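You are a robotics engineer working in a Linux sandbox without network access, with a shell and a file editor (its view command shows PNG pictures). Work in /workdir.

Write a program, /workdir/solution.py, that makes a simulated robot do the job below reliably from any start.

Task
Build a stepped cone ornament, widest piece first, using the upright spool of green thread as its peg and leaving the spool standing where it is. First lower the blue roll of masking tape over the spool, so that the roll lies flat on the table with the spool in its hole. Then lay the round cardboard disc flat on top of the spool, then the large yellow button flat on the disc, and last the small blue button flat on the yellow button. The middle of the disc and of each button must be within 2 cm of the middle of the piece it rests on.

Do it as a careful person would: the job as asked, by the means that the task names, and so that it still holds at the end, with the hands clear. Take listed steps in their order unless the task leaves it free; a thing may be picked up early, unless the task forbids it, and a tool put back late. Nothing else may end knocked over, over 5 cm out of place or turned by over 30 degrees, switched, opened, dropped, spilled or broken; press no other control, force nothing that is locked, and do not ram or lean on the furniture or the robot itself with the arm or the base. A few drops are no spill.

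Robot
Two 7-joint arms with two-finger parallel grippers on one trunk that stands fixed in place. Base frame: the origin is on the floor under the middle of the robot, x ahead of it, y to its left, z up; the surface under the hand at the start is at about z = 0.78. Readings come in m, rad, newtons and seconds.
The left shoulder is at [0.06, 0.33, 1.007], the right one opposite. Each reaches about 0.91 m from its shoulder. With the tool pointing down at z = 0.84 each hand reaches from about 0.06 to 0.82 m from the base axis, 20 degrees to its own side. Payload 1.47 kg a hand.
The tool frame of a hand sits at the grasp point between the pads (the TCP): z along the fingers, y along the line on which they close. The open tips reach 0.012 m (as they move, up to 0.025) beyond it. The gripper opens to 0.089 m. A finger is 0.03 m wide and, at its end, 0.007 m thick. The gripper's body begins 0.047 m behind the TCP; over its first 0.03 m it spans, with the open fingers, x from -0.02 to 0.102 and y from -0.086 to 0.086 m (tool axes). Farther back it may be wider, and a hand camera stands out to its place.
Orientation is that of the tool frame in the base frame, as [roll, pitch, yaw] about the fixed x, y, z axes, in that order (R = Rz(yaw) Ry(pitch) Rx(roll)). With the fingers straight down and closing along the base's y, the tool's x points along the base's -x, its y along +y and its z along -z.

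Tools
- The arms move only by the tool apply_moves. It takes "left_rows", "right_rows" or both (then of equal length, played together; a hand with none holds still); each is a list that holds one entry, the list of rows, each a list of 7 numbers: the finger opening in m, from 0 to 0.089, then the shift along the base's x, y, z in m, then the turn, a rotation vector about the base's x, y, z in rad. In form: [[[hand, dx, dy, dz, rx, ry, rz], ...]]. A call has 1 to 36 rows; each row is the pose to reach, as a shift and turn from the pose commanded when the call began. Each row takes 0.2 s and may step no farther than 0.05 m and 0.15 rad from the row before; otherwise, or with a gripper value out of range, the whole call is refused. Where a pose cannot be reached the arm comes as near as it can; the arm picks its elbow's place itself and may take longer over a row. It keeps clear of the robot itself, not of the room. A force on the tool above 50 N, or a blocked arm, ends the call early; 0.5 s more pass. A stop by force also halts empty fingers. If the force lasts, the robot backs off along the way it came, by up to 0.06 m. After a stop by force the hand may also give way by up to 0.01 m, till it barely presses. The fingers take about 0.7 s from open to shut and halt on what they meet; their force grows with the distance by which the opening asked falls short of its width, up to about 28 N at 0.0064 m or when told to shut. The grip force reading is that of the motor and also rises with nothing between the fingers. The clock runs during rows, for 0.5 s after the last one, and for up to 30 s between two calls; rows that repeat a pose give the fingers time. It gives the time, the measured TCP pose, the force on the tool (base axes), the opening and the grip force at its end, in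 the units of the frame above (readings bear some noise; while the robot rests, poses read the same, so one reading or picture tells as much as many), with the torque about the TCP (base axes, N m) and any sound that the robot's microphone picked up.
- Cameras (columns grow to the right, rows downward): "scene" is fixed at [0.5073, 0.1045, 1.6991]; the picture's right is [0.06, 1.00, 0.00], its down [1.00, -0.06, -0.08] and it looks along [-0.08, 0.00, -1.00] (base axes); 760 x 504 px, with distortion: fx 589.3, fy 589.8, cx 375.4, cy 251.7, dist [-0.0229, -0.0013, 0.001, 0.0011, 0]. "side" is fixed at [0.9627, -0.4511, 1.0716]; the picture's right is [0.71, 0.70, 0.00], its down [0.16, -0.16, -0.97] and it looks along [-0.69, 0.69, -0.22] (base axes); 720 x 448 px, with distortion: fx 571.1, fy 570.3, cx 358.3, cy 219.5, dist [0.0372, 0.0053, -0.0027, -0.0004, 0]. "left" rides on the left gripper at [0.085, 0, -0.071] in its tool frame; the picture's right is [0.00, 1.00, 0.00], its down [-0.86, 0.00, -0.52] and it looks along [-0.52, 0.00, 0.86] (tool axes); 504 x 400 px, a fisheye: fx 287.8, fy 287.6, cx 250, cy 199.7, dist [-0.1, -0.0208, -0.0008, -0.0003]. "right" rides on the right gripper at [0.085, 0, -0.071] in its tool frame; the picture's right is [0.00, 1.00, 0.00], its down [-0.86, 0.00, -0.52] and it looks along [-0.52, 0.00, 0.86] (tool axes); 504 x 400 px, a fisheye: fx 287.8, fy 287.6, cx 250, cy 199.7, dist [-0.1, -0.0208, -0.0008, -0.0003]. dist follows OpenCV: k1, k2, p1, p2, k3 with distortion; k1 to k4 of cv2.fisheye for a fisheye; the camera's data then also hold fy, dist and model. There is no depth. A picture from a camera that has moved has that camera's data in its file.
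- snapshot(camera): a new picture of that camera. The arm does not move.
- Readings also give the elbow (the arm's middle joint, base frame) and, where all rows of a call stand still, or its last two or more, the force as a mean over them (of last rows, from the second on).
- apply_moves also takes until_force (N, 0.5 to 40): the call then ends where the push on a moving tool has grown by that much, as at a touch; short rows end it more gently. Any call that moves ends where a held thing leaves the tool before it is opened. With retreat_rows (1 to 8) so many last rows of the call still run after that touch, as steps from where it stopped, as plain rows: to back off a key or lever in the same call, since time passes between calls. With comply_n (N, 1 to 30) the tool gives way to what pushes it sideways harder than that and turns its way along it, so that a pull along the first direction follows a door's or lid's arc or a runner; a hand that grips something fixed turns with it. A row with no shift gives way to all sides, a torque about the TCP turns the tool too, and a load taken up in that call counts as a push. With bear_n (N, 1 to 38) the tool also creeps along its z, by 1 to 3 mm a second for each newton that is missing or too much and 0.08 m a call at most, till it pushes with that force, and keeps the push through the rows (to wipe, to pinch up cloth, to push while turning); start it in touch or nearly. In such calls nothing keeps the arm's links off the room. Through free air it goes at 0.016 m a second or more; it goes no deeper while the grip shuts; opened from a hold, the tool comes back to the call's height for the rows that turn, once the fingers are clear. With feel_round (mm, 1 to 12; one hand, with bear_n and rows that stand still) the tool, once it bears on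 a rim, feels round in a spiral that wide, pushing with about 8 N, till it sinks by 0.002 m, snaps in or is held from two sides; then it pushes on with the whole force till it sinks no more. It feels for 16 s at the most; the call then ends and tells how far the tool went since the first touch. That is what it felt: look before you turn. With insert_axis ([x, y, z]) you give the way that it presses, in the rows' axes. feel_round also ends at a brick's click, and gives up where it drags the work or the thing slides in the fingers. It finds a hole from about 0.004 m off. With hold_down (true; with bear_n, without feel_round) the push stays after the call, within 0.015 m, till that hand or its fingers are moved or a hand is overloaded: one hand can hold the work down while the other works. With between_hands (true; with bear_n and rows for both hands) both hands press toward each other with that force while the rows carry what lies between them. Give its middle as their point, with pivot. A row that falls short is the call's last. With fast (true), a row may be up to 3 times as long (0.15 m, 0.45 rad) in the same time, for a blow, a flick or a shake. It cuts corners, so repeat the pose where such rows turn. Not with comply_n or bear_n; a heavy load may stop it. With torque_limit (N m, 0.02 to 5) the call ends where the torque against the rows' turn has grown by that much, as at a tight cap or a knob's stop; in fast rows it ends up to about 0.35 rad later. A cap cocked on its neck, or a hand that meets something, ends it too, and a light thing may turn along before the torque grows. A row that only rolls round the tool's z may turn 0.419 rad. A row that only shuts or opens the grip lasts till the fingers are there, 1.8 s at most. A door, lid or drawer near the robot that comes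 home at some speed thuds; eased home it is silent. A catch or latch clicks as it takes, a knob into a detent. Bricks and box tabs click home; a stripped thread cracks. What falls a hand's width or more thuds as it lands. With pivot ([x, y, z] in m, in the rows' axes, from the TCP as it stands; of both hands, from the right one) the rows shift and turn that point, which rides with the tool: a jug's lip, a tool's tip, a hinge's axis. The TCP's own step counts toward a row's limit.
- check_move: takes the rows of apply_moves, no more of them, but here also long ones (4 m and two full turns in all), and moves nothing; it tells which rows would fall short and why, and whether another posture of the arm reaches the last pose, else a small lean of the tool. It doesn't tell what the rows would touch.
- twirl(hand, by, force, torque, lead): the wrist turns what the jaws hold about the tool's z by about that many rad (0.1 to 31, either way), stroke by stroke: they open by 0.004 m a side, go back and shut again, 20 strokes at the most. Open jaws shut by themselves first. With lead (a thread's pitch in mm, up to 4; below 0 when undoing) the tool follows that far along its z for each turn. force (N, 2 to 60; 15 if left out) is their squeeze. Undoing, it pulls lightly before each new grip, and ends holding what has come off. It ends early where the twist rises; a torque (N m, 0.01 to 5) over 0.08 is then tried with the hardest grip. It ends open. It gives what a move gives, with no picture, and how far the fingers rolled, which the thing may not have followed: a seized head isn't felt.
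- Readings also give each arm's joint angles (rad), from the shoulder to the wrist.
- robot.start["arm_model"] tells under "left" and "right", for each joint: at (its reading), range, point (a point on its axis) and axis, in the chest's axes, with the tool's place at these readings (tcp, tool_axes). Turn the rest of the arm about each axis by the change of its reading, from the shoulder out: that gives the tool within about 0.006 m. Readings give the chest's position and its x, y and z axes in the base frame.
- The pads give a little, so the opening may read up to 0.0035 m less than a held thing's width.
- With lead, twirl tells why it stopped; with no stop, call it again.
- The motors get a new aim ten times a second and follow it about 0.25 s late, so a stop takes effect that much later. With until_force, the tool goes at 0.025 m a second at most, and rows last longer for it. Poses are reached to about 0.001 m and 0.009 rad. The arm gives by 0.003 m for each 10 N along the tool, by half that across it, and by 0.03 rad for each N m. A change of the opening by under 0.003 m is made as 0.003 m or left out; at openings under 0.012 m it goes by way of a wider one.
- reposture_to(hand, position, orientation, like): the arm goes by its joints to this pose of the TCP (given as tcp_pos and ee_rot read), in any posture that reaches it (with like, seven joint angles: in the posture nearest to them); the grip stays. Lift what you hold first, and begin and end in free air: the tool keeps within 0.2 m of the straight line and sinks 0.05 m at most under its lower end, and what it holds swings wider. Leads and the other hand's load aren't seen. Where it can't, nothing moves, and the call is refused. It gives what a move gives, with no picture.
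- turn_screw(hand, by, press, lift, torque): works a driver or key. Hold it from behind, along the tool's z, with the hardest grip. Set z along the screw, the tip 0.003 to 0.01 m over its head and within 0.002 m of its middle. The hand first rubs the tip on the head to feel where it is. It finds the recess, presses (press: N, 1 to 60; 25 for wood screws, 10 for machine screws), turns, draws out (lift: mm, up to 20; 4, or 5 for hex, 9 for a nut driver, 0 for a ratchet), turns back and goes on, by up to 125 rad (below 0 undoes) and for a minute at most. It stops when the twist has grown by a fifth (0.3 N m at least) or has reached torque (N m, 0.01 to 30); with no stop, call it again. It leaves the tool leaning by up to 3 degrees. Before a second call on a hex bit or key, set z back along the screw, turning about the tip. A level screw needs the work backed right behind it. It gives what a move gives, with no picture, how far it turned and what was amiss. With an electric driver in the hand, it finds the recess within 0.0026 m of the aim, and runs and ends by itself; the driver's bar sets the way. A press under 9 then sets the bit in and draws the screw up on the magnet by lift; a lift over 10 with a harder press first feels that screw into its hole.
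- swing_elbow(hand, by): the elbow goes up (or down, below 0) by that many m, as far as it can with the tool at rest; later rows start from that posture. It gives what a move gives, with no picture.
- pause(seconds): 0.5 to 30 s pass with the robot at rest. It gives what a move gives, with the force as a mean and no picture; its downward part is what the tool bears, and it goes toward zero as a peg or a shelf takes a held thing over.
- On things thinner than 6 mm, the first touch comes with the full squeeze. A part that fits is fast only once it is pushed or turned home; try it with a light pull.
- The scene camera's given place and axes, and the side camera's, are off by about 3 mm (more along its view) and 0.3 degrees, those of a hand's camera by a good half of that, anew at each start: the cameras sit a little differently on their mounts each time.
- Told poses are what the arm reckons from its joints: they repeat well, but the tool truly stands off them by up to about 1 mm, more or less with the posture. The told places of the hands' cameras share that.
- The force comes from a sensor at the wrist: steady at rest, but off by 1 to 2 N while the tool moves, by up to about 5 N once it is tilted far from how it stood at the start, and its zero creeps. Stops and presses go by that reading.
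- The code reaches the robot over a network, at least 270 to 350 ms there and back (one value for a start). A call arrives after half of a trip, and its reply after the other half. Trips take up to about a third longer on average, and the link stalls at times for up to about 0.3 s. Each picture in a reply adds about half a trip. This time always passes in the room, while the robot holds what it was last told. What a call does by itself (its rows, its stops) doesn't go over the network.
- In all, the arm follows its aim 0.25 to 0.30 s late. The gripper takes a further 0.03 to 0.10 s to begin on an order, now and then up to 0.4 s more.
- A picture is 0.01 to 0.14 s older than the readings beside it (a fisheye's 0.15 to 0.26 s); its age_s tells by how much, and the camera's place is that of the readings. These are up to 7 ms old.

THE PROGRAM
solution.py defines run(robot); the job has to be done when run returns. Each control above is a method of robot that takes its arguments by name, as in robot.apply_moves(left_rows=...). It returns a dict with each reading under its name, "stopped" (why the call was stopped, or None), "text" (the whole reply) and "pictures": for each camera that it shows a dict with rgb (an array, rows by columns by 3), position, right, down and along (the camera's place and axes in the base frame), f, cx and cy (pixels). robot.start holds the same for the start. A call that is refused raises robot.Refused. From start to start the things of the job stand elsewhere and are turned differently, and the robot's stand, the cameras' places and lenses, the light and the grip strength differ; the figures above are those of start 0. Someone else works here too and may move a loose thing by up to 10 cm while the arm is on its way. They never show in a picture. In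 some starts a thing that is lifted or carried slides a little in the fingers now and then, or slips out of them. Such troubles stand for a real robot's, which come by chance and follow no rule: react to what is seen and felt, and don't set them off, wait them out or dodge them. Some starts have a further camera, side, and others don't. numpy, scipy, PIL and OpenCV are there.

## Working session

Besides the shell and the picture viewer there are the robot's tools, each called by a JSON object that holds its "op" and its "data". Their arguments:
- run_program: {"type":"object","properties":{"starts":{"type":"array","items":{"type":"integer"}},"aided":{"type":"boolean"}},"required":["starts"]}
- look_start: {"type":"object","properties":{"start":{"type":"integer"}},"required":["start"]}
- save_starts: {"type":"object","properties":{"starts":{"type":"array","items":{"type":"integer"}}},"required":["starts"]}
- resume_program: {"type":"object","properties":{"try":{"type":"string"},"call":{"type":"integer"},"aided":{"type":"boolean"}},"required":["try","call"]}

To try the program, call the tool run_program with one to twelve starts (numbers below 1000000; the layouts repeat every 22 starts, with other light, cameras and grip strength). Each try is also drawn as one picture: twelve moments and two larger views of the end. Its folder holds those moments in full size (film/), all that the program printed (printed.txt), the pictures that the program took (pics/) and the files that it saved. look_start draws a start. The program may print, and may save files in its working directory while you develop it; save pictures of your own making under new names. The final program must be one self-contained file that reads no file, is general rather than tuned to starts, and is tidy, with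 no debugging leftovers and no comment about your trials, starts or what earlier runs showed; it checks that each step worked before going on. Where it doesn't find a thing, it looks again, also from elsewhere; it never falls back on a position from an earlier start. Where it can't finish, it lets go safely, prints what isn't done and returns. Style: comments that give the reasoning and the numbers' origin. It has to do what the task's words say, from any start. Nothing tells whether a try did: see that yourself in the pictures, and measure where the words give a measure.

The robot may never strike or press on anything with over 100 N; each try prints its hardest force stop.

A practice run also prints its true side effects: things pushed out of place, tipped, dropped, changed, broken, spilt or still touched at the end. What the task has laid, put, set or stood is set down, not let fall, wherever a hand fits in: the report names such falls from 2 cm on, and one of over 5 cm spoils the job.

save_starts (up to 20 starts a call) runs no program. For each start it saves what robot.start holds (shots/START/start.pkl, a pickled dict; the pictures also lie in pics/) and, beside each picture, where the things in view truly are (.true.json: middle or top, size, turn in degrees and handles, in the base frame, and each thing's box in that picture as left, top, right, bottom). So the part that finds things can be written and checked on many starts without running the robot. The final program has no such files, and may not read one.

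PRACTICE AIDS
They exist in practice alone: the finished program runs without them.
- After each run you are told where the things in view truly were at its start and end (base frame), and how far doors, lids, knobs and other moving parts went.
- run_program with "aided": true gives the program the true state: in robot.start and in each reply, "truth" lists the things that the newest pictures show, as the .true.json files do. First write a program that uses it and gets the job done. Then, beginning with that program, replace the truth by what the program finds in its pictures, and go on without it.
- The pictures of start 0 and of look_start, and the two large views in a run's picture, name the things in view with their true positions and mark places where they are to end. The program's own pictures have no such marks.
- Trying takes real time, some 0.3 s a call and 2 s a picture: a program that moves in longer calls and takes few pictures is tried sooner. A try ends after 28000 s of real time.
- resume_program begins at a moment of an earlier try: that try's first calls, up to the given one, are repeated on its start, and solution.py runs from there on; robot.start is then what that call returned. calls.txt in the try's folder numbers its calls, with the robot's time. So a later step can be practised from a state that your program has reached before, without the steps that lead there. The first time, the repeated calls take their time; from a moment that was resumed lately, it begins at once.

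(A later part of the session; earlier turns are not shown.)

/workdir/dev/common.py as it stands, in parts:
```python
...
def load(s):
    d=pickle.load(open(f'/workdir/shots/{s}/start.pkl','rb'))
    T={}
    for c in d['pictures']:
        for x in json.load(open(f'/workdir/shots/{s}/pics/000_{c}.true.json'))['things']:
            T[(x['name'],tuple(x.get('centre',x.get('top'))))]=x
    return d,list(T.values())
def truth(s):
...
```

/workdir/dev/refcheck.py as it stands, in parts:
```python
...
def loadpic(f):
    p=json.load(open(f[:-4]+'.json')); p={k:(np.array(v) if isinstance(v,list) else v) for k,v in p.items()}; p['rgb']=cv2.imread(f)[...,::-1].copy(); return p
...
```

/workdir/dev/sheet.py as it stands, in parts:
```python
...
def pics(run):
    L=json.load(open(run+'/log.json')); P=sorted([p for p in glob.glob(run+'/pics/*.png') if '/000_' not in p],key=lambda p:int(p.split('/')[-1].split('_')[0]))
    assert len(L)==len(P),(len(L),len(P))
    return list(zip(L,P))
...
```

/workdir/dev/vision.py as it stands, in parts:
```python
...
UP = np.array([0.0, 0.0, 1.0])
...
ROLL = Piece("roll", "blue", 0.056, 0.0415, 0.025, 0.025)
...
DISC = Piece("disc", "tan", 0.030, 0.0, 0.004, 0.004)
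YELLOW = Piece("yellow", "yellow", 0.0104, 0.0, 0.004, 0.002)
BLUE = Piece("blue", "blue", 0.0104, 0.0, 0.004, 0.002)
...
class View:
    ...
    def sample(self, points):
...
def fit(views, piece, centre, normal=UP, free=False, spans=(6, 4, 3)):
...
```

View /tmp/a.png

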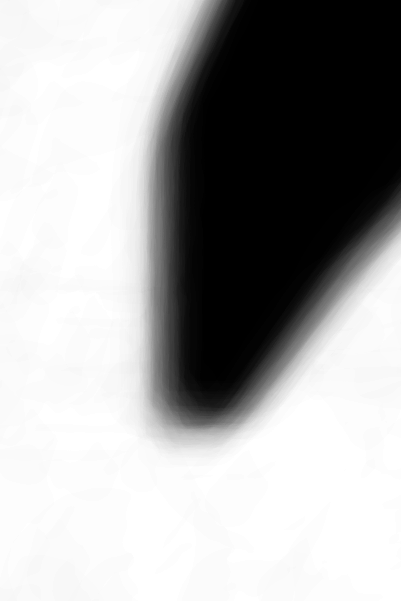

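```bash
cd /workdir && cat >> dev/vision.py <<'E'


def mount_error(view, tcp, axes):
    edges = [(x, 0.046, 0.0, -1.0) for x in (-0.008, -0.002, 0.004)] + [(x, 0.0626 - 0.75 * x, 0.6, 0.8) for x in (0.001, 0.004, 0.007)]
    edges = np.array(edges + [(x, -y, nx, -ny) for x, y, nx, ny in edges])
    points = tcp + axes.apply(np.c_[edges[:, :2], np.full(len(edges), 0.012)])
    out = axes.apply(np.c_[edges[:, 2:], np.zeros(len(edges))])
    steps = np.linspace(-0.005, 0.005, 101)
    line = view.sample(points[:, None] + steps[:, None] * out[:, None]).sum(2)
    gap = steps[5 + np.argmax(line[:, 10:] - line[:, :-10], 1)]
    ray, normal = points - view.eye, axes.apply(UP)
    pull = out - np.outer(np.sum(out * ray, 1) / (ray @ normal), normal)
    shift = np.linalg.lstsq(pull, -gap, rcond=None)[0]
    return axes.inv().apply(shift), abs(gap + pull @ shift).max()
E
cat > /tmp/r.py <<'E'
import sys,glob; sys.path.insert(0,'/workdir/dev')
from common import *; from vision import *; from sheet import pics; from refcheck import loadpic
from scipy.spatial.transform import Rotation as R
A=[];E=[]
for s in range(40):
    d,_=load(s); T=truth(s)
    for c in('left','right'):
        v=View(d['pictures'][c]); Rm=R.from_euler('xyz',d[c+'_ee_rot']); e,r=mount_error(v,np.array(d[c+'_tcp_pos']),Rm); A.append([*e*1000,r*1000])
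A=np.array(A); ok=A[:,3]<0.5; print('ok',ok.sum(),'mean',A[ok].mean(0).round(2),'std',A[ok].std(0).round(2),'max',abs(A[ok]).max(0).round(1),np.sort(A[:,3])[-12:].round(1))
PP={p.name:p for p in(ROLL,DISC,YELLOW,BLUE)}
for run in sorted(glob.glob('runs/006_*')+['runs/004_start0']):
    N={c:View(loadpic(run+f"/pics/000_{c}.png")).neutral for c in('left','right','scene')}; M={}
    for l,f in pics(run):
        if l['label'] in('high','after'):
            e,r=mount_error(View(loadpic(f),N[l['cam']]),np.array(l['tcp']),R.from_euler('xyz',l['rot'])); M.setdefault(l['cam'],[]).append([*e*1000,r*1000])
    for c in M:
        m=np.array(M[c]); m=m[m[:,3]<0.5]; e=np.median(m[:,:3],0); out=[[],[]]; sz=[[],[]]
        for l,f in pics(run):
            if l['cam']==c and l['label'] in('high','low','after'):
                v=View(loadpic(f),N[c]); Rm=R.from_euler('xyz',l['rot']); P=PP[l['piece']]; t=np.array(l['where'][P.name]); t[2]=t[2] if P is not ROLL else 0.7925
                for k in(0,1):
                    s=fit([v],P,t); out[k].append(Rm.inv().apply(s.centre-t)[:2]*1000); v.eye=v.eye+Rm.apply(e/1000)
                    if P in(ROLL,DISC): sz[k].append(s.info[2])
        print(run[5:],c,len(m),'/',len(M[c]),e.round(1),m[:,:3].std(0).round(1),'before',np.mean(out[0],0).round(1),np.round(sz[0],2)[:3],'after',np.mean(out[1],0).round(1),np.std(out[1],0).round(1),np.round(sz[1],2)[:3])
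E
python3 /tmp/r.py
```

```text
ok 70 mean [-0.52 -0.42 -0.62  0.24] std [1.79 1.22 1.92 0.07] max [6.1 3.3 5.6 0.5] [0.4 0.5 0.5 0.6 1.  1.  1.4 1.5 1.6 1.8 2.6 3.8]
004_start0 left 4 / 8 [ 0.9 -1.3 -4. ] [0.1 0.3 0.3] before [0.4 0.4] [0.98 0.97 0.98] after [-1. -1.] [0.4 0.4] [1.   1.01 1.  ]
006_start1 left 2 / 8 [-0.7 -0.8 -0.7] [0.3 0.5 0.8] before [-0.7  0.5] [1. 1. 1.] after [-1.8 -0.3] [0.4 0.6] [1.01 1.01 1.  ]
006_start2 left 5 / 8 [ 0.4 -1.1  0.6] [0.3 0.4 0.3] before [-2.3  0.9] [1.01 1.01 1.01] after [-1.6 -0.2] [0.6 1.3] [1.01 1.01 1.01]
006_start2 right 1 / 1 [ 0.5 -1.1  1. ] [0. 0. 0.] before [-2.4  0.4] [] after [-1.4 -0.7] [0.6 0.1] []
006_start3 left 4 / 8 [-3.3 -0.6  3.8] [0.3 0.2 0.2] before [-0.4  0.7] [1.02 1.04 1.02] after [-1.6 -0.1] [0.3 0.3] [1. 1. 1.]
006_start5 right 5 / 8 [-1.2 -1.3  0.1] [0.  0.3 0.2] before [-0.6  1.3] [1.01 1.02 1.  ] after [-1.7  0. ] [0.3 0.5] [1.01 1.01 1.  ]
006_start6 right 4 / 8 [ 1.  -1.4 -2.3] [0.1 0.3 0.4] before [-1.1  0.9] [0.99 0.98 0.99] after [-1.4 -0.4] [0.4 0.2] [1. 1. 1.]
006_start8 left 2 / 2 [ 0.9  1.2 -1.3] [0.2 0.1 0. ] before [-1.6 -1.2] [1.   1.   0.99] after [-1.6 -0.2] [0.6 0.2] [1.   1.01 1.  ]
006_start8 right 0 / 1 [nan nan nan] [nan nan nan] before [-1.6  2.6] [1.   1.01] after [nan nan] [nan nan] [nan nan]
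numpy/_core/fromnumeric.py:3860: RuntimeWarning: Mean of empty slice.
  return _methods._mean(a, axis=axis, dtype=dtype,
numpy/_core/_methods.py:136: RuntimeWarning: invalid value encountered in divide
  ret = um.true_divide(
numpy/_core/_methods.py:222: RuntimeWarning: Degrees of freedom <= 0 for slice
  ret = _var(a, axis=axis, dtype=dtype, out=out, ddof=ddof,
numpy/_core/_methods.py:180: RuntimeWarning: invalid value encountered in divide
  arrmean = um.true_divide(arrmean, div, out=arrmean,
numpy/_core/_methods.py:211: RuntimeWarning: invalid value encountered in divide
  ret = um.true_divide(
```

```bash
cd /workdir && cat > /tmp/r.py <<'E'
import sys,glob,warnings; warnings.simplefilter('ignore'); sys.path.insert(0,'/workdir/dev')
from common import *; from vision import *; from sheet import pics; from refcheck import loadpic
from scipy.spatial.transform import Rotation as R
def me(view,tcp,axes,c0,yin):
    edges = [(x, yin, 0.0, -1.0) for x in (-0.008, -0.002, 0.004)] + [(x, c0 - 0.75 * x, 0.6, 0.8) for x in (0.003, 0.0055, 0.008)]
    edges = np.array(edges + [(x, -y, nx, -ny) for x, y, nx, ny in edges])
    points = tcp + axes.apply(np.c_[edges[:, :2], np.full(len(edges), 0.012)])
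    out = axes.apply(np.c_[edges[:, 2:], np.zeros(len(edges))])
    steps = np.linspace(-0.005, 0.005, 101)
    line = view.sample(points[:, None] + steps[:, None] * out[:, None]).sum(2)
    gap = steps[5 + np.argmax(line[:, 10:] - line[:, :-10], 1)]
    ray, normal = points - view.eye, axes.apply(UP)
    pull = out - np.outer(np.sum(out * ray, 1) / (ray @ normal), normal)
    shift = np.linalg.lstsq(pull, -gap, rcond=None)[0]
    return axes.inv().apply(shift), gap + pull @ shift
PP={p.name:p for p in(ROLL,DISC,YELLOW,BLUE)}
data=[]
for run in sorted(glob.glob('runs/006_*')+['runs/004_start0']):
    N={c:View(loadpic(run+f"/pics/000_{c}.png")).neutral for c in('left','right','scene')}
    data+=[(run,l,View(loadpic(f),N[l['cam']])) for l,f in pics(run) if l['label'] in('high','low','after')]
for px,c0,yin in((0,0.0626,0.046),(0.5,0.0626,0.046),(1,0.0626,0.046),(0,0.0636,0.046),(0,0.0635,0.0459)):
    M={};RES=[];E={}
    for run,l,v in data: v.lens['cx']+=px; v.lens['cy']+=px
    for run,l,v in data:
        if l['label']!='low':
            e,r=me(v,np.array(l['tcp']),R.from_euler('xyz',l['rot']),c0,yin); RES.append(r*1000)
            if abs(r).max()<0.001: M.setdefault((run,l['cam']),[]).append(e)
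    for run,l,v in data:
        if (run,l['cam']) not in M: continue
        Rm=R.from_euler('xyz',l['rot']); P=PP[l['piece']]; t=np.array(l['where'][P.name]); t[2]=t[2] if P is not ROLL else 0.7925
        old=v.eye; v.eye=old+Rm.apply(np.median(M[run,l['cam']],0)); s=fit([v],P,t); v.eye=old
        E.setdefault(l['label'],[]).append([*Rm.inv().apply(s.centre-t)[:2]*1000,0]); E.setdefault(P.name,[]).append([*Rm.inv().apply(s.centre-t)[:2]*1000,(s.info[2]-1)*100])
    for run,l,v in data: v.lens['cx']-=px; v.lens['cy']-=px
    print(px,c0,yin,'res',np.median(RES,0).round(2),np.percentile(np.abs(RES).max(1),[50,75,90]).round(2))
    print('   ',{k:(np.mean(v,0).round(1).tolist(),np.std(v,0).round(1).tolist()) for k,v in E.items()})
E
python3 /tmp/r.py
```

```text
0 0.0626 0.046 res [-0.   -0.    0.   -0.01 -0.02  0.04 -0.01 -0.08 -0.   -0.05 -0.04 -0.03] [0.38 3.96 5.01]
    {'high': ([-1.2, -0.2, 0.0], [0.4, 0.5, 0.0]), 'roll': ([-1.4, -0.4, 0.4], [0.4, 0.6, 0.4]), 'low': ([-1.8, -0.3, 0.0], [0.4, 1.0, 0.0]), 'after': ([-1.6, -0.4, 0.0], [0.5, 0.5, 0.0]), 'disc': ([-1.6, -0.6, 0.8], [0.4, 1.1, 0.6]), 'yellow': ([-1.5, -0.1, -0.5], [0.5, 0.5, 1.6]), 'blue': ([-1.7, -0.2, -0.7], [0.6, 0.4, 2.1])}
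0.5 0.0626 0.046 res [ 0.08 -0.04 -0.   -0.03 -0.01  0.04  0.03 -0.08  0.03 -0.06 -0.03 -0.05] [0.38 2.42 4.43]
    {'high': ([-1.0, -0.3, 0.0], [0.3, 0.6, 0.0]), 'roll': ([-1.3, -0.4, 0.4], [0.5, 0.6, 0.4]), 'low': ([-1.8, -0.3, 0.0], [0.4, 1.0, 0.0]), 'after': ([-1.6, -0.3, 0.0], [0.5, 0.6, 0.0]), 'disc': ([-1.6, -0.6, 0.8], [0.4, 1.2, 0.6]), 'yellow': ([-1.4, -0.1, -0.6], [0.6, 0.6, 1.5]), 'blue': ([-1.7, -0.1, -0.6], [0.6, 0.5, 2.1])}
1 0.0626 0.046 res [ 0.09 -0.02 -0.03  0.01 -0.03 -0.02  0.07  0.01  0.06 -0.09  0.02  0.01] [0.34 2.52 4.73]
    {'high': ([-0.8, -0.4, 0.0], [0.3, 0.6, 0.0]), 'roll': ([-1.1, -0.5, 0.4], [0.5, 0.5, 0.5]), 'low': ([-1.7, -0.3, 0.0], [0.4, 1.0, 0.0]), 'after': ([-1.4, -0.4, 0.0], [0.6, 0.6, 0.0]), 'disc': ([-1.4, -0.6, 0.7], [0.4, 1.1, 0.6]), 'yellow': ([-1.3, -0.2, -0.6], [0.6, 0.6, 1.5]), 'blue': ([-1.5, -0.2, -0.8], [0.6, 0.5, 2.1])}
0 0.0636 0.046 res [-0.01 -0.03 -0.01 -0.01  0.    0.01 -0.03 -0.07  0.02 -0.12 -0.01  0.02] [0.35 3.41 4.62]
    {'high': ([0.1, -0.1, 0.0], [0.3, 0.6, 0.0]), 'roll': ([-0.2, -0.3, 0.4], [0.4, 0.5, 0.4]), 'low': ([-0.6, -0.2, 0.0], [0.4, 0.9, 0.0]), 'after': ([-0.4, -0.3, 0.0], [0.5, 0.5, 0.0]), 'disc': ([-0.3, -0.5, 0.7], [0.4, 1.1, 0.6]), 'yellow': ([-0.3, -0.0, -0.6], [0.6, 0.5, 1.6]), 'blue': ([-0.4, -0.1, -0.7], [0.6, 0.4, 2.1])}
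0 0.0635 0.0459 res [-0.03 -0.02  0.02 -0.01  0.02 -0.   -0.03 -0.07  0.01 -0.13 -0.02  0.02] [0.33 2.51 4.53]
    {'high': ([0.0, -0.2, 0.0], [0.3, 0.6, 0.0]), 'roll': ([-0.2, -0.3, 0.3], [0.4, 0.5, 0.4]), 'low': ([-0.6, -0.3, 0.0], [0.4, 1.0, 0.0]), 'after': ([-0.4, -0.3, 0.0], [0.5, 0.5, 0.0]), 'disc': ([-0.4, -0.5, 0.6], [0.4, 1.2, 0.6]), 'yellow': ([-0.3, -0.0, -0.7], [0.5, 0.5, 1.6]), 'blue': ([-0.5, -0.1, -0.8], [0.6, 0.4, 2.0])}
```

```bash
cd /workdir && grep -hE "(left|right) -> \[ ?0.3 +-?0.48 +1.05" runs/006_*/printed.txt | sed -E 's/.*(left|right) ->.* q (\[[^]]*\]).*/\1 \2/' | sort | uniq | head -30; python3 - <<'E'
import pickle,numpy as np
for s in range(40):
    d=pickle.load(open(f'shots/{s}/start.pkl','rb'))
    if s in(0,12,34,5,9): print(s,[(d[a+'_tcp_pos'],d[a+'_ee_rot'],d[a+'_joint angles']) for a in('left','right')])
print([j['range'] for j in d['arm_model']['left']['joints']] if 'joints' in d['arm_model']['left'] else d['arm_model']['left'])
E
```

```text
left [-0.066, -0.731, -0.346, 2.381, -0.229, 1.466, -0.302]
left [-0.106, -0.728, -0.316, 2.386, -0.211, 1.459, -0.323]
left [-0.14, -0.73, -0.295, 2.393, -0.195, 1.45, -0.344]
left [-0.15, -0.716, -0.281, 2.384, -0.188, 1.454, -0.347]
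left [-0.257, -0.695, -0.216, 2.382, -0.136, 1.445, -0.407]
left [-0.29, -0.696, -0.194, 2.389, -0.122, 1.438, -0.424]
left [-0.342, -0.691, -0.157, 2.389, -0.098, 1.436, -0.449]
left [-0.401, -0.682, -0.113, 2.388, -0.072, 1.435, -0.478]
left [0.054, -0.77, -0.424, 2.381, -0.288, 1.484, -0.234]
left [0.297, -0.855, -0.562, 2.365, -0.412, 1.548, -0.086]
left [0.314, -0.862, -0.574, 2.361, -0.421, 1.557, -0.08]
right [-0.11, -0.726, -0.312, 2.386, -0.211, 1.457, -0.326]
right [-0.447, -0.679, -0.084, 2.388, -0.051, 1.435, -0.501]
right [-0.485, -0.682, -0.052, 2.391, -0.033, 1.429, -0.525]
right [-0.888, -0.707, 0.229, 2.391, 0.154, 1.445, -0.735]
right [0.021, -0.759, -0.401, 2.382, -0.271, 1.478, -0.253]
right [0.12, -0.784, -0.463, 2.375, -0.323, 1.499, -0.192]
right [0.154, -0.798, -0.478, 2.374, -0.34, 1.51, -0.175]
right [0.169, -0.803, -0.492, 2.37, -0.346, 1.515, -0.168]
right [0.187, -0.805, -0.499, 2.368, -0.353, 1.52, -0.159]
0 [([0.3837, 0.2593, 1.0636], [3.141, 0.0, -3.14], [0.801, -0.569, -0.44, 2.229, -0.232, 1.443, -2.686]), ([0.4439, -0.1302, 1.0352], [-3.142, -0.002, -3.14], [1.0, -0.176, -0.48, 2.012, -0.084, 1.29, -2.592])]
5 [([0.3871, 0.061, 1.0687], [-3.14, 0.002, 3.142], [0.644, -0.19, 0.038, 1.953, 0.009, 1.377, -2.461]), ([0.4382, -0.3526, 1.0483], [-3.14, 0.0, -3.14], [-1.229, -0.628, 0.887, 2.122, 0.475, 1.461, 2.639])]
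9 [([0.4469, 0.1213, 1.0295], [-3.142, 0.002, 3.142], [0.71, -0.136, -0.202, 2.007, -0.028, 1.267, -2.623]), ([0.4149, -0.2059, 1.0788], [3.141, 0.002, 3.14], [1.585, -0.679, -0.883, 2.039, -0.506, 1.574, -2.316])]
12 [([0.4318, 0.1662, 1.0519], [3.14, -0.002, -3.14], [0.901, -0.274, -0.424, 2.053, -0.115, 1.344, -2.623]), ([0.4201, -0.1955, 1.0827], [-3.14, 0.0, -3.141], [1.618, -0.641, -0.906, 2.002, -0.49, 1.571, -2.32])]
34 [([0.3571, 0.5987, 1.0765], [3.142, 0.0, -3.141], [-0.62, -0.265, -0.099, 2.002, -0.026, 1.405, 2.429]), ([0.4275, -0.1784, 1.0053], [-3.142, 0.0, 3.14], [1.157, -0.349, -0.677, 2.199, -0.23, 1.227, -2.55])]
{'at': [1.25803, -0.46356, -0.72396, 2.10626, -0.31189, 1.40551, -2.49722], 'range': [[-3.05433, 3.05433], [-2.02458, 2.05949], [-3.05433, 3.05433], [-0.05236, 3.15905], [-3.05433, 3.05433], [-1.65806, 3.10669], [-3.05433, 3.05433]], 'point': [[0.06, 0.33, 0.0], [0.06, 0.33, 0.0], [0.0197, 0.4546, 0.2621], [0.0636, 0.4319, 0.2797], [0.3579, 0.2409, 0.2949], [0.3579, 0.2409, 0.2949], [0.4188, 0.1961, 0.1976]], 'axis': [[0.0, 0.0, -1.0], [0.9515, 0.3076, 0.0], [0.1375, -0.4254, -0.8945], [0.5305, 0.7943, -0.2961], [-0.7895, 0.5902, 0.1684], [0.5996, 0.8003, 0.0067], [-0.0009, -0.0077, 1.0]], 'slides': [False, False, False, False, False, False, False], 'tcp': [0.419, 0.1973, 0.0478], 'tool_axes': [[-1.0, -0.0014, -0.0009], [-0.0014, 1.0, 0.0077], [0.0009, 0.0077, -1.0]]}
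```

Create /workdir/dev/main.py:
```python
"""Builds the stepped cone: the roll round the spool, then the disc and the two buttons on top.

The program keeps a record of where each piece was last seen and always does the next thing that
this record calls for. A piece counts as placed only once it has been seen in its place, so one
that slips, or that someone moves, is simply looked for and fetched again.

Lengths are in m and angles in rad, in the base frame unless said otherwise.
"""
from collections import namedtuple

import cv2
import numpy as np
from scipy.spatial.transform import Rotation

UP = np.array([0.0, 0.0, 1.0])
TABLE_Z = 0.78  # as the task gives it; the fingertips feel for the exact height before each pinch

# The pieces' measured sizes. bore is the radius where the colour of the top face begins (the roll's
# card core, the spool's hole); wall is the upright part of the rim (a button's rim is rounded).
Piece = namedtuple("Piece", "name colour radius bore height wall")
SPOOL = Piece("spool", "white", 0.014, 0.003, 0.043, 0.043)
ROLL = Piece("roll of tape", "blue", 0.056, 0.0415, 0.025, 0.025)
DISC = Piece("cardboard disc", "tan", 0.030, 0.0, 0.004, 0.004)
YELLOW = Piece("yellow button", "yellow", 0.0104, 0.0, 0.004, 0.002)
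BLUE = Piece("blue button", "blue", 0.0104, 0.0, 0.004, 0.002)
PIECES = (SPOOL, ROLL, DISC, YELLOW, BLUE)
BASE = {ROLL: SPOOL, DISC: SPOOL, YELLOW: DISC, BLUE: YELLOW}  # in the task's order
ROLL_HOLE = 0.038

CARRY_Z = TABLE_Z + 0.065  # a carried piece's underside: 14 mm over the yellow button on the stack
LOOK_Z = TABLE_Z + 0.13    # the TCP when looking or travelling: the camera then covers about 0.3 m
# What the two arms can reach, roughly: middle and half sides.
AREA_MIDDLE, AREA_HALF = np.array([0.52, 0.0, TABLE_Z]), (0.36, 0.54)


class GiveUp(Exception):
    """The job can't be finished."""


class Slipped(Exception):
    """The held piece has left the fingers."""


class Blocked(Exception):
    """An arm was stopped, or fell short, where it should have moved freely."""


def apart(a, b):
    """Distance as seen from above."""
    return np.linalg.norm((a - b)[..., :2], axis=-1)


def heading(yaw):
    return np.array([np.cos(yaw), np.sin(yaw), 0.0])


def at_height(point, z):
    return np.array([point[0], point[1], z])


# ------------------------------------------------------------------------------------------ seeing

# quality runs from 0 (only a guess) to 1 (the whole outline is there, filled with the right colour).
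# A piece in plain view scores over 0.75, one partly behind a finger over 0.5. Chance patterns reach
# 0.4 at close range and 0.6 from afar, so what is seen from afar serves only as a guess.
Sighting = namedtuple("Sighting", "quality centre normal")
CLEAR, PARTLY = 0.7, 0.45
NOTHING = Sighting(0.0, AREA_MIDDLE, UP)


def best_of(found):
    return max(found, key=lambda seen: seen.quality, default=NOTHING)


def is_level(seen):
    return seen.normal[2] > np.cos(0.12)  # a few times the noise of a measured tilt


def grid(middle, half, z, cell):
    """A level raster of points. Sampled in a picture, it gives a plan view at that height."""
    xs, ys = (m + cell * np.arange(-round(h / cell), round(h / cell) + 1)
              for m, h in zip(middle, np.broadcast_to(half, 2)))
    return np.stack(np.meshgrid(xs, ys, [z], indexing="ij"), -1)[:, :, 0]


class View:
    """A picture with its camera. Colours are given relative to the table's, which cancels the cast
    of the light and of the camera."""

    def __init__(self, picture, table_colour=None):
        self.lens = picture
        self.eye = np.array(picture["position"], float)
        self.axes = np.array([picture[key] for key in ("right", "down", "along")], float)
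        # The blur quiets the grain, and the small lift keeps colour ratios finite in black parts.
        self.image = cv2.GaussianBlur(picture["rgb"].astype(np.float32), (0, 0), 0.8) + 4
        if table_colour is None:
            # Most of what lies just ahead of the robot is bare table; the dark fingers are left out.
            samples = self.sample(grid((0.6, 0.0), (0.2, 0.3), TABLE_Z, 0.006)).reshape(-1, 3)
            samples = samples[samples[:, 1] > 80]
            table_colour = np.median(samples if len(samples) > 200 else self.image.reshape(-1, 3), 0)
        self.table_colour = table_colour
        # Cutting all channels where the first one saturates keeps overexposed white from turning blue.
        self.image = np.minimum(self.image / table_colour, 255 / table_colour.max())

    def pixel_size(self, point):
        return np.linalg.norm(point - self.eye) / self.lens["f"]

    def sample(self, points):
        """The colours at a 2-D array of points in the room (OpenCV's lens models); NaN if out of view."""
        x, y, z = np.moveaxis((points - self.eye) @ self.axes.T, -1, 0)
        k, off_axis = self.lens["dist"], np.hypot(x, y) + 1e-9
        angle = np.arctan2(off_axis, z)
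        if self.lens["model"] == "fisheye":
            scale = angle * np.polyval([*k[::-1], 1], angle ** 2) / off_axis
            a, b = x * scale, y * scale
        else:
            x, y = x / z, y / z
            r2 = x * x + y * y
            scale = 1 + r2 * (k[0] + r2 * (k[1] + r2 * k[4]))
            a = x * scale + 2 * k[2] * x * y + k[3] * (r2 + 2 * x * x)
            b = y * scale + 2 * k[3] * x * y + k[2] * (r2 + 2 * y * y)
        # Beyond 1.15 rad the fisheye's picture is black and the lens models fold back on themselves.
        column = np.where(angle < 1.15, self.lens["cx"] + self.lens["f"] * a, -9)
        row = self.lens["cy"] + self.lens["fy"] * b
        return cv2.remap(self.image, column.astype(np.float32), row.astype(np.float32),
                         cv2.INTER_LINEAR, borderValue=(np.nan,) * 3)


def has_colour(samples, colour):
    """Tests u = log(red/green) and v = log(blue/green), which shade hardly changes.

    Measured (u, v): blue (-0.37, 0.58), yellow (0.1, -1.1), card (0.17, -0.25), thread (-0.55, -0.5),
    the table's veins up to (0.06, -0.21). The limits lie near the table's side, as glare bleaches.
    """
    red, green, blue = np.moveaxis(np.log(samples), -1, 0)
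    u, v = red - green, blue - green
    if colour == "blue":
        return (v - u > 0.28) & (v > 0.14) & (u < 0.03)
    if colour == "yellow":
        return (v < np.where(green > 0.1, -0.25, -0.42)) & (u > 0.25 * v) & (u < -0.3 * v)
    if colour == "tan":
        return (u + 0.25 * v > 0.055) & (u < 0.5) & (v < -0.08) & (v > -0.7)
    if colour == "green":
        return (u < -0.18) & (v < -0.1)
    # White or grey, and not darker than deep shade: the spool's top and the bare table.
    return (u > -0.14) & (u + 0.25 * v < 0.07) & (abs(v) < 0.3) & (green > -1.2)


def spokes(normal):
    """60 directions round a rim that lies square to normal."""
    first = np.cross(normal, [1.0, 0.0, 0.0])
    first /= np.linalg.norm(first)
    angle = np.linspace(0, 2 * np.pi, 60, endpoint=False)[:, None]
    return np.cos(angle) * first + np.sin(angle) * np.cross(normal, first)


def leverage(view, points, outward, normal):
    """For edge points in a plane: how far each seems to move outward in it, per m that it truly moves."""
    ray = points - view.eye
    return outward - np.outer(np.sum(outward * ray, 1) / (ray @ normal), normal)


def edge_gaps(view, piece, centre, normal, size, span):
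    """Looks for the strongest edge within span pixels of the expected outline, spoke by spoke.

    Returns the gaps in pixels, how they depend on (size, x, y, z, two tilts), and which are real.
    """
    outward = spokes(normal)
    top = centre + normal * piece.wall / 2
    radius = np.full(len(outward), piece.radius)
    # Where the wall faces the camera the outline is the lower rim. The spool's white top stands out
    # against its own thread, so its upper rim is used all round.
    lower = (outward @ (view.eye - top) > piece.radius) & (piece is not SPOOL)
    if piece is ROLL:  # where the tape meets the core there is a second circle
        radius = np.r_[radius, np.full(len(outward), piece.bore)]
        lower = np.r_[lower, np.zeros(len(outward), bool)]
        outward = np.vstack([outward, outward])
    rim = top + size * radius[:, None] * outward - np.outer(lower, normal * piece.wall)
    pixel = view.pixel_size(top)
    steps = np.arange(-span - 1, span + 1.1, 0.5)
    line = view.sample(rim[:, None] + pixel * steps[:, None] * outward[:, None])
    # Colour differences weigh more than brightness, so that a rim beats its own shadow.
    line = line @ np.array([[4, -4, 0], [0, -2.5, 2.5], [0, 1, 0]]).T / line.mean((1, 2), keepdims=True)
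    change = np.nan_to_num(np.linalg.norm(line[:, 4:] - line[:, :-4], axis=2))
    best = change.argmax(1)
    real = (change.max(1) > 0.15) & (best > 0) & (best < change.shape[1] - 1)  # 0.15: above the grain
    pull = leverage(view, rim, outward, normal)
    slope = np.column_stack([radius, pull, np.cross(rim - centre, pull)[:, :2]]) / pixel
    return steps[best + 2], slope, real


def fit(views, piece, centre, normal=UP, free=False, spans=(6, 4, 3)):
    """Pulls the piece's outline onto the edges in the pictures and rates the result.

    Height and tilt stay as given unless free, which takes two views. The size may vary: a size that
    comes out wrong tells that the piece is nearer or farther than assumed.
    """
    count, size = 6 if free else 3, 1.0
    stiffness = np.array([1e3, 1e4, 1e4, 1e4, 10, 10])[:count]  # 1 / (3 %, 1 cm, 0.3 rad) squared
    for span in spans:
        gap, slope, real = map(np.concatenate, zip(*(edge_gaps(view, piece, centre, normal, size, span)
                                                     for view in views)))
        step, a = np.zeros(6), slope[:, :count]
        for tolerance in (span, span / 2, 1.5, 1.5, 1.5):  # edges of other things lose their weight
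            weight = real / (1 + ((gap - slope @ step) / tolerance) ** 2) ** 2
            wanted = a.T @ (gap * weight)
            wanted[0] += stiffness[0] * (1 - size)
            step[:count] = np.linalg.solve(a.T @ (a * weight[:, None]) + np.diag(stiffness), wanted)
        size, centre = size + step[0], centre + step[1:4]
        normal = normal + np.cross([*step[4:], 0], normal)
        normal /= np.linalg.norm(normal)
    pixels = piece.radius / views[-1].pixel_size(centre)
    outline = np.mean(real & (abs(gap - slope @ step) < 0.8 + 0.01 * pixels))
    # Allowed for: 2 % in the piece's size, 3 mm in its distance and 0.3 px in the edges.
    allowed = 0.02 + 0.003 / np.linalg.norm(centre - views[-1].eye)
    misfit = max(0, (abs(size - 1) - allowed) * pixels - 0.3)
    # Of five rings on the top face the best two count: glare or a smaller piece may hide the others.
    radii = np.linspace(piece.bore, piece.radius, 8)[2:7, None, None]
    face = centre + normal * piece.height / 2 + radii * spokes(normal)
    fill = np.mean([np.sort(has_colour(view.sample(face), piece.colour).mean(1))[-2:] for view in views])
    return Sighting(outline * fill / (1 + misfit ** 2), centre, normal)


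def ring_mean(plan, inner, outer, cell):
    """The mean of a plan view over a ring around each of its points."""
    n = int(np.ceil(outer / cell))
    radius = cell * np.hypot(*np.mgrid[-n:n + 1, -n:n + 1])
    ring = ((radius >= inner) & (radius <= outer)).astype(np.float32)
    return cv2.filter2D(plan.astype(np.float32), -1, ring / ring.sum(), borderType=cv2.BORDER_REPLICATE)


def candidates(views, piece, foot, middle, half):
    """The few likeliest centres, within half of middle, for a piece whose underside is at foot."""
    cell = 0.001 if piece is SPOOL else 0.002
    points = grid(middle, np.add(half, piece.radius), foot + piece.height, cell)
    if piece is SPOOL:  # a dark hole in an even white face
        white = np.nan_to_num(views[0].sample(points).min(2))
        face = ring_mean(white, 0.0065, 0.0105, cell)
        rough = np.sqrt(abs(ring_mean(white ** 2, 0.0065, 0.0105, cell) - face ** 2))
        score = (face - ring_mean(white, 0, 0.0015, cell) - 3 * rough) / (face + 0.1)
    else:  # the right colour on the top face, and little of it just beside
        mask = np.mean([has_colour(view.sample(points), piece.colour) for view in views], 0)
        score = ring_mean(mask, piece.bore, piece.radius, cell)
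        score -= 0.5 * ring_mean(mask, piece.radius + 0.002, piece.radius + 0.008, cell)
        if piece is ROLL:
            score -= ring_mean(mask, piece.bore - 0.008, piece.bore - 0.001, cell)
    for _ in range(6):
        i, j = np.unravel_index(score.argmax(), score.shape)
        if score[i, j] < 0.12:
            return
        yield points[i, j] - UP * piece.height / 2
        cv2.circle(score, (int(j), int(i)), 6, -1.0, -1)


def lacks_thread(view, centre):
    """True if the side of a supposed spool is in view (over 20 degrees off its axis) but not green."""
    ray = view.eye - centre
    side = centre + np.linspace(-0.012, 0.015, 10)[:, None, None] * UP + 0.008 * spokes(UP)
    return apart(view.eye, centre) > 0.36 * ray[2] and not has_colour(view.sample(side), "green").any()


def level_sightings(view, piece, foot, middle, half):
    """Where the piece may be lying level with its underside at foot."""
    centres = candidates([view], piece, foot, middle, half)
    if piece is SPOOL:  # its hole has fixed the centre closely; a wide search would stray to its foot
        return [fit([view], piece, c, spans=(3,)) for c in centres if not lacks_thread(view, c)]
    return [fit([view], piece, c) for c in centres]


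def leaning_sighting(views, piece, middle):
    """The piece at any height and tilt, from several views: for one that has come down askew."""
    tilts = [UP] + [0.82 * UP + 0.57 * heading(a) for a in np.arange(6) * np.pi / 3]  # 35 degrees
    found = []
    for foot in TABLE_Z + np.arange(0, 0.05, 0.01):
        for centre, _ in zip(candidates(views, piece, foot, middle, 0.08), range(2)):
            found += [fit(views, piece, centre, tilt, free=True, spans=(10, 6, 4, 3)) for tilt in tilts]
    return best_of(found)


# ------------------------------------------------------------------------------------------ moving

# yaw is where the hand's camera side faces, unwrapped; lean tips the fingers from the vertical that
# way, which extends the reach and keeps both fingertips at one height.
Pose = namedtuple("Pose", "pos yaw lean")
WIDE = 0.089
PAD = 0.015  # half a finger's width


def tool_axes(yaw, lean):
    return Rotation.from_euler("xyz", [np.pi, -lean, yaw])


def raised(pose, by):
    return pose._replace(pos=pose.pos + by * UP)


def tip_reach(opening):
    """How far the tips stand beyond the TCP: an arc through the task's 12 mm (open) and 25 mm."""
    return np.sqrt(0.055 ** 2 - ((opening - 0.017) / 2) ** 2) - 0.0297


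def tip_drop(opening, lean):
    """How far the tips' lowest corner is under the TCP."""
    return tip_reach(opening) * np.cos(lean) + PAD * np.sin(lean)


class Arm:
    """Turns absolute poses into rows, which count from the pose last commanded."""

    def __init__(self, robot, side):
        self.robot, self.side, self.reply = robot, side, robot.start
        self.sign = 1 if side == "left" else -1
        self.shoulder = np.array([0.06, 0.33 * self.sign, 1.007])
        self.opening = WIDE
        self.held_width = None
        self.mount_errors = []
        self.sync()

    def read(self, what):
        return self.reply[f"{self.side}_{what}"]

    def sync(self):
        """Takes the measured pose as the commanded one, as the robot does when it is stopped."""
        pos = np.array(self.read("tcp_pos"))
        _, pitch, yaw = self.read("ee_rot")
        # Of yaws a full turn apart take the one that the last joint shows, so as to turn off its stops.
        rough = self.azimuth(pos) + self.sign * self.read("joint angles")[6]
        self.pose = Pose(pos, yaw + 2 * np.pi * np.round((rough - yaw) / (2 * np.pi)), -pitch)
        self.axes = Rotation.from_euler("xyz", self.read("ee_rot"))

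    def azimuth(self, point):
        return np.arctan2(point[1] - self.shoulder[1], point[0] - self.shoulder[0])

    def reaches(self, pose):
        """By the arm model the wrist is 0.247 behind the TCP and 0.076 off its axis, and gets 0.645
        from the shoulder. 11 mm of that are kept for corrections."""
        along = heading(pose.yaw) * np.sin(pose.lean) - UP * np.cos(pose.lean)
        wrist = pose.pos - 0.247 * along - self.shoulder
        axial = wrist @ along
        return np.hypot(axial, np.linalg.norm(wrist - axial * along) - 0.076) < 0.634

    def drawn_in(self, pose):
        while not self.reaches(pose):
            pose = pose._replace(pos=pose.pos - 0.005 * heading(self.azimuth(pose.pos)))
        return pose

    def move(self, *poses, opening=None, step=0.04, until_force=None):
        """Goes straight from pose to pose. Returns True if until_force ended it at a touch."""
        if opening is not None:
            self.opening = opening
        path, last = [], self.pose
        for pose in poses:
            turn = np.hypot(pose.yaw - last.yaw, pose.lean - last.lean)
            n = int(np.ceil(max(1, np.linalg.norm(pose.pos - last.pos) / step, turn / 0.135)))
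            path += [Pose(*(a + (b - a) * k / n for a, b in zip(last, pose))) for k in range(1, n + 1)]
            last = pose
        # 22 rows of at most 0.135 rad stay under half a turn, where a rotation vector is unique.
        for first in range(0, len(path), 22):
            if self.play(path[first:first + 22], until_force):
                return True
        return False

    def play(self, path, until_force):
        rows = [np.r_[self.opening, pose.pos - self.pose.pos,
                      (tool_axes(pose.yaw, pose.lean) * self.axes.inv()).as_rotvec()].tolist()
                for pose in path]
        guard = {"until_force": until_force} if until_force else {}
        self.reply = self.robot.apply_moves(**{f"{self.side}_rows": [rows]}, **guard)
        self.pose, self.axes = path[-1], tool_axes(path[-1].yaw, path[-1].lean)
        stop = self.reply["stopped"] or ""
        touched = "as was asked" in stop
        if touched:  # guarded moves go straight down, so only the height has changed
            self.pose = self.pose._replace(pos=at_height(self.pose.pos, self.read("tcp_pos")[2]))
        elif stop or "out of reach" in self.reply["text"]:
            self.sync()
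        # The force reading dips when a piece only slides; the fingers close in when it is gone.
        if self.held_width and ("held thing" in stop or self.read("grip_width") < self.held_width - 0.004):
            self.held_width = None
            raise Slipped
        if not touched and np.linalg.norm(self.pose.pos - path[-1].pos) > 0.003:
            raise Blocked
        return touched

    def travel(self, pose, opening=WIDE):
        """Takes the empty hand up, across and down, well above the things on the table."""
        up, over = (self.drawn_in(raised(p, max(0, LOOK_Z - p.pos[2]))) for p in (self.pose, pose))
        self.move(up, over, pose, opening=opening)

    def park(self):
        """To the side: clear of the other arm and out of the fixed cameras' way."""
        rest = Pose(np.array([0.30, 0.48 * self.sign, 1.05]), 0.0, 0.0)
        if np.linalg.norm(self.pose.pos - rest.pos) > 0.01:
            self.travel(rest)

    def release(self):
        """Opens by 4 mm a side (the spool is close behind a finger in the roll) and lifts straight off."""
        if self.opening < self.read("grip_width") + 0.003:
            self.held_width = None
            self.move(self.pose, opening=min(WIDE, self.read("grip_width") + 0.008))
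        if self.pose.pos[2] < LOOK_Z - 0.02:
            slow = [raised(self.pose, by) for by in (0.004, 0.008, 0.014)]
            self.move(*slow, self.drawn_in(raised(self.pose, max(0.02, LOOK_Z - 0.03 - self.pose.pos[2]))),
                      step=0.015)

    def let_go_safely(self):
        """Lowers whatever is held until it rests, then releases it."""
        try:
            if self.held_width:
                self.move(raised(self.pose, TABLE_Z - self.pose.pos[2]), step=0.002, until_force=3)
        except (Slipped, Blocked):
            pass
        self.release()

    def calibrate(self, view):
        """Corrects the view's eye by where the camera really sits on the hand, up to 6 mm off.

        The open fingers are the target: two straight edges of each one's outline, as measured in
        the plane of the tips (tool x, y and the way out of the finger) for the nominal camera.
        """
        if self.read("grip_width") > WIDE - 0.001:
            edges = [(x, 0.046, 0.0, -1.0) for x in (-0.008, -0.002, 0.004)]
            edges += [(x, 0.0637 - 0.75 * x, 0.6, 0.8) for x in (0.003, 0.0055, 0.008)]
            edges = np.vstack([edges, np.multiply(edges, (1, -1, 1, -1))])
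            axes = Rotation.from_euler("xyz", self.read("ee_rot"))
            points = self.read("tcp_pos") + axes.apply(np.insert(edges[:, :2], 2, tip_reach(WIDE), 1))
            outward = axes.apply(np.insert(edges[:, 2:], 2, 0, 1))
            steps = np.linspace(-0.005, 0.005, 101)
            line = view.sample(points[:, None] + steps[:, None] * outward[:, None]).sum(2)
            rise = line[:, 10:] - line[:, :-10]
            gap = steps[5 + rise.argmax(1)]
            pull = leverage(view, points, outward, axes.apply(UP))
            error = np.linalg.lstsq(pull, -gap, rcond=None)[0]
            if abs(gap + pull @ error).max() < 0.0006:  # else the background has confused an edge
                self.mount_errors.append(axes.inv().apply(error))
        if self.mount_errors:
            view.eye = view.eye + self.axes.apply(np.median(self.mount_errors, 0))


# ---------------------------------------------------------------------------------------- gripping

# The fingers' openings before the grip, on the piece, and as ordered. The roll is too wide for the
# hand and is taken by its wall. The others are pinched across: they are stiff enough for that, and
# an order 8 mm under the width gives the full squeeze and shows plainly when the piece is gone.
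Jaws = namedtuple("Jaws", "before width order")
JAWS = {ROLL: Jaws(0.034, 0.020, 0.0), DISC: Jaws(0.070, 0.060, 0.052),
        YELLOW: Jaws(0.032, 0.022, 0.014), BLUE: Jaws(0.032, 0.022, 0.014)}
# ahead, left, up: where the TCP is from the middle of the piece's underside, along the hand's yaw.
Grip = namedtuple("Grip", "arm lean ahead left up")
Plan = namedtuple("Plan", "cost grip shift pick place")


def grips(arm, piece):
    """The ways to hold the piece, each with its cost and the piece's shift along the pads."""
    width = JAWS[piece].width
    for lean in np.radians(np.arange(0, 22, 3)):
        if piece is ROLL:
            # The tips go to 6 mm over the table, leaving 19 mm of wall between the pads. The flat pads
            # bear at radius 35 and 56 mm; 1 mm more keeps the inner finger farther from the spool.
            for left in (0.0465, -0.0465):
                yield 3 * lean, 0.0, Grip(arm, lean, -PAD * np.sin(lean), left, 0.006 + tip_drop(width, lean))
            continue
        # A 4 mm rim is only caught with the tips brushing the surface, and a leaning pad gets that low
        # only near its rear corner. Other shifts let the pads keep off a neighbour.
        usual = min(0.010, 0.06 * lean)
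        for shift in (usual, usual - 0.003, usual + 0.002) if lean else (0.0, 0.006, -0.006, 0.011, -0.011):
            ahead = shift * np.cos(lean) - (tip_reach(width) - 0.002) * np.sin(lean)
            yield (3 * lean + 20 * abs(shift - usual), shift,
                   Grip(arm, lean, ahead, 0.0, tip_drop(width, lean) - 0.0002))


def grip_pose(grip, spot, yaw):
    """The hand's pose when the middle of the held piece's underside is at spot."""
    offset = grip.ahead * heading(yaw) + grip.left * heading(yaw + np.pi / 2) + grip.up * UP
    return Pose(spot + offset, yaw, grip.lean)


def footprint(piece, pose):
    """Points of the patches that the two fingers sweep; a finger with its backing is 14 mm thick."""
    jaws = JAWS[piece]
    across = np.linspace(jaws.width / 2, jaws.before / 2 + 0.014, 3)
    along = np.linspace(-PAD, PAD, 3) + tip_reach(jaws.width) * np.sin(pose.lean)
    points = (along[:, None, None] * heading(pose.yaw)
              + np.r_[across, -across][:, None] * heading(pose.yaw + np.pi / 2))
    return pose.pos + points.reshape(-1, 3)


# ----------------------------------------------------------------------------------------- the job

class Job:
    def __init__(self, robot):
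        self.robot = robot
        self.arms = [Arm(robot, "left"), Arm(robot, "right")]
        self.table_colours = {}
        for camera, picture in robot.start["pictures"].items():
            view = View(picture)
            self.table_colours[camera] = view.table_colour
            for arm in self.arms:
                if arm.side == camera:
                    arm.calibrate(view)
        self.at = {}  # the record: a Sighting for each piece
        self.misses = {piece: [] for piece in BASE}  # plans that failed since the piece was last held
        self.room = None
        self.moves_left = 30  # four do the job; taking it all apart and rebuilding takes about ten

    # What the record says

    def is_sure(self, piece):
        return piece in self.at and self.at[piece].quality > 0

    def doubt(self, piece):
        self.at[piece] = self.at[piece]._replace(quality=0.0)

    def foot(self, piece):
        return self.at[piece].centre[2] - piece.height / 2

    def top(self, piece):
        return self.at[piece].centre[2] + piece.height / 2

    def seat(self, piece):
        """Where the middle of the piece's underside belongs."""
        return at_height(self.at[BASE[piece]].centre, TABLE_Z if piece is ROLL else self.top(BASE[piece]))

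    def is_placed(self, piece):
        """The task allows 20 mm, but the stack stands on a spool of radius 14 mm: allow half of that."""
        if not (self.is_sure(piece) and self.is_sure(BASE[piece]) and is_level(self.at[piece])):
            return False
        seat = self.seat(piece)
        return (abs(self.foot(piece) - seat[2]) < 0.003
                and apart(self.at[piece].centre, seat) < (0.012 if piece is ROLL else 0.007))

    def not_done(self):
        """The pieces from the first one on that is not in its place."""
        pieces = list(BASE)
        while pieces and self.is_placed(pieces[0]):
            pieces.pop(0)
        return pieces

    def lying_over(self, piece):
        """The pieces that are above this one and overlap it, the highest first."""
        centre = self.at[piece].centre
        over = [other for other in self.at
                if other not in (piece, SPOOL) and self.foot(other) > centre[2]
                and apart(self.at[other].centre, centre) < other.radius + piece.radius - 0.002]
        return sorted(over, key=self.top, reverse=True)

    def gaps(self, piece, points, z):
        """The room between the points and each other piece that stands higher than z."""
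        gaps = {}
        for other, seen in self.at.items():
            if other is not piece and self.top(other) > z + 0.002:
                distance = apart(points, seen.centre)
                gap = distance - other.radius
                gaps[other] = np.maximum(gap, ROLL_HOLE - distance) if other is ROLL else gap
        return gaps

    def room_at(self, points):
        """The distance to the nearest thing that is no part of the job, or to the table's edge."""
        corner, cell, room = self.room
        index = np.clip(np.round((points - corner)[..., :2] / cell).astype(int), 0, np.subtract(room.shape, 1))
        return room[index[..., 0], index[..., 1]]

    # Looking

    def picture(self, camera):
        return View(self.robot.snapshot(camera=camera)["pictures"][camera], self.table_colours[camera])

    def hand_picture(self, arm):
        view = self.picture(arm.side)
        arm.calibrate(view)
        return view

    def use(self, arm):
        for other in self.arms:
            if other is not arm:
                other.park()

    def arm_for(self, point):
        """The arm that best reaches both the point and the spool, else the one nearer the point."""
        spool = self.at[SPOOL].centre if SPOOL in self.at else point
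        arm = min(self.arms, key=lambda a: max(apart(a.shoulder, point), apart(a.shoulder, spool)))
        if apart(arm.shoulder, point) < 0.78:  # its reach with the greatest lean
            return arm
        return min(self.arms, key=lambda a: apart(a.shoulder, point))

    def look_over(self, point, turn=0.0, z=LOOK_Z):
        arm = self.arm_for(point)
        self.use(arm)
        pose = Pose(at_height(point, z), arm.azimuth(point) + turn, 0.0)
        while not (arm.reaches(pose) or turn or pose.lean > 0.25):
            pose = pose._replace(lean=pose.lean + 0.05)
        arm.travel(arm.drawn_in(pose))
        return self.hand_picture(arm)

    def sight(self, view, piece, middle, half):
        """The best level sighting: on the table, or on one of the pieces that come before it."""
        found = level_sightings(view, piece, TABLE_Z, middle, half)
        for base in PIECES[:PIECES.index(piece)]:
            if piece is not ROLL and base in self.at and apart(self.at[base].centre, middle) < np.max(half):
                centre = self.at[base].centre
                found += [seen for seen in level_sightings(view, piece, self.top(base), centre, base.radius)
                          if apart(seen.centre, centre) < base.radius]
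        best = best_of(found)
        # One picture can't tell heights 4 mm apart; but a piece that is over another rests on it.
        alike = [seen for seen in found
                 if np.linalg.norm(seen.centre - best.centre) < 0.01 and seen.quality > 0.8 * best.quality]
        return max(alike, key=lambda seen: (round(seen.centre[2], 4), seen.quality), default=NOTHING)

    def recheck(self, view, piece):
        """Measures the piece anew where the record has it; None if it is not there."""
        known = self.at[piece]
        if is_level(known):
            seen = best_of(level_sightings(view, piece, self.foot(piece), known.centre, 0.008))
        else:
            seen = fit([view], piece, known.centre, known.normal)
        return seen if seen.quality > PARTLY and apart(seen.centre, known.centre) < 0.008 else None

    def note(self, view, middle):
        """Updates the record from a close view, far enough round middle to cover a shift of 10 cm."""
        unseen = []
        for piece in PIECES:
            seen = self.sight(view, piece, middle, 0.13)
            if seen.quality > CLEAR:
                self.at[piece] = seen
            elif piece in self.at and apart(self.at[piece].centre, middle) < 0.06:
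                unseen.append(piece)
        for piece in unseen:
            hidden = any(other.radius >= piece.radius for other in self.lying_over(piece))
            if not hidden and not self.recheck(view, piece):
                self.doubt(piece)

    def survey(self):
        """First guesses for the pieces, and a map of the free table, from the fixed overhead camera."""
        self.use(None)
        view = self.picture("scene")
        cell = 0.004
        points = grid(AREA_MIDDLE, np.add(AREA_HALF, 0.06), TABLE_Z, cell)
        taken = ~has_colour(view.sample(points), "white")
        for piece in PIECES:
            seen = best_of(level_sightings(view, piece, TABLE_Z, AREA_MIDDLE, AREA_HALF))
            if seen.quality > CLEAR:
                self.at[piece] = seen._replace(quality=0.0)
                # The record follows the pieces, so they are left off the map; tall ones look wider.
                taken &= apart(points, seen.centre) > piece.radius + 0.006 + piece.height / 2
        taken = cv2.morphologyEx(taken.astype(np.uint8), cv2.MORPH_OPEN, np.ones((2, 2)))  # drop specks
        self.room = points[0, 0], cell, cell * cv2.distanceTransform(1 - taken, cv2.DIST_L2, 5)

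    def wide_views(self):
        """Ever more pictures of the whole area: the fixed cameras, then the hands from high up."""
        self.use(None)
        for camera in ("scene", "side"):
            if camera in self.table_colours:
                yield self.picture(camera)
        for x, y in ((0.6, 0.2), (0.35, 0.2), (0.6, -0.2), (0.35, -0.2)):
            yield self.look_over(np.array([x, y, TABLE_Z]), z=TABLE_Z + 0.25)

    def guesses(self, piece):
        if piece in self.at:
            yield self.at[piece].centre
        for view in self.wide_views():
            seen = self.sight(view, piece, AREA_MIDDLE, AREA_HALF)
            if seen.quality > PARTLY:
                yield seen.centre

    def examine(self, piece, guess):
        """Looks closely, from up to three sides, until the piece is seen clearly."""
        # After two misses the piece may not be lying as level as a single view suggests.
        thorough = len(self.misses.get(piece, ())) >= 2
        views = []
        for turn in (0.0, 1.0, -1.0):
            views.append(self.look_over(guess, turn))
            if piece in self.at:
                self.doubt(piece)
            self.note(views[-1], guess)
            if self.is_sure(piece) and not thorough:
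                return True
        if piece is not SPOOL:
            seen = leaning_sighting(views, piece, guess)
            if seen.quality > PARTLY and not (is_level(seen) and self.is_sure(piece)):
                self.at[piece] = seen
        return self.is_sure(piece)

    def find(self, piece):
        """Finds the piece anew with a hand's camera: where it was last, or failing that, anywhere."""
        tried = []
        for guess in self.guesses(piece):
            if all(apart(guess, other) > 0.03 for other in tried):
                if self.examine(piece, guess):
                    return True
                tried.append(guess)
        self.at.pop(piece, None)
        return False

    # Planning

    def best_pose(self, piece, grip, spot, yaws=None, avoid=()):
        """(cost, pose) for holding the piece at spot with the fingers as clear as can be, or None."""
        azimuth, options = grip.arm.azimuth(spot), []
        for yaw in azimuth + np.radians(np.arange(-90, 91, 15)) if yaws is None else yaws:
            pose = grip_pose(grip, spot, yaw)
            if grip.arm.reaches(raised(pose, CARRY_Z - spot[2])):
                points = footprint(piece, pose)
                # 12 mm from the pieces is ample. The map is up to 12 mm off, so it gets 25 mm.
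                cost = sum(100 * max(0, 0.012 - gap.min()) for gap in self.gaps(piece, points, spot[2]).values())
                cost += 30 * max(0, 0.025 - self.room_at(points).min()) + 0.15 * abs(yaw - azimuth)
                options.append((cost + 0.15 * sum(abs(yaw - other) < 0.4 for other in avoid), pose))
        return min(options, key=lambda option: option[0], default=None)

    def plan(self, piece, goal):
        """The best arm and grip that serve both where the piece is and at goal; None if there is none."""
        seen, misses, plans = self.at[piece], self.misses[piece], []
        for arm in self.arms:
            source, yaws = at_height(seen.centre, self.foot(piece)), None
            if not is_level(seen):  # close along its one level diameter, a little under the middle
                source[2] = max(TABLE_Z, source[2] - 0.003)
                turn = np.arctan2(seen.normal[1], seen.normal[0]) - arm.azimuth(source)
                yaws = [arm.azimuth(source) + (turn + np.pi / 2) % np.pi - np.pi / 2]
            for cost, shift, grip in grips(arm, piece):
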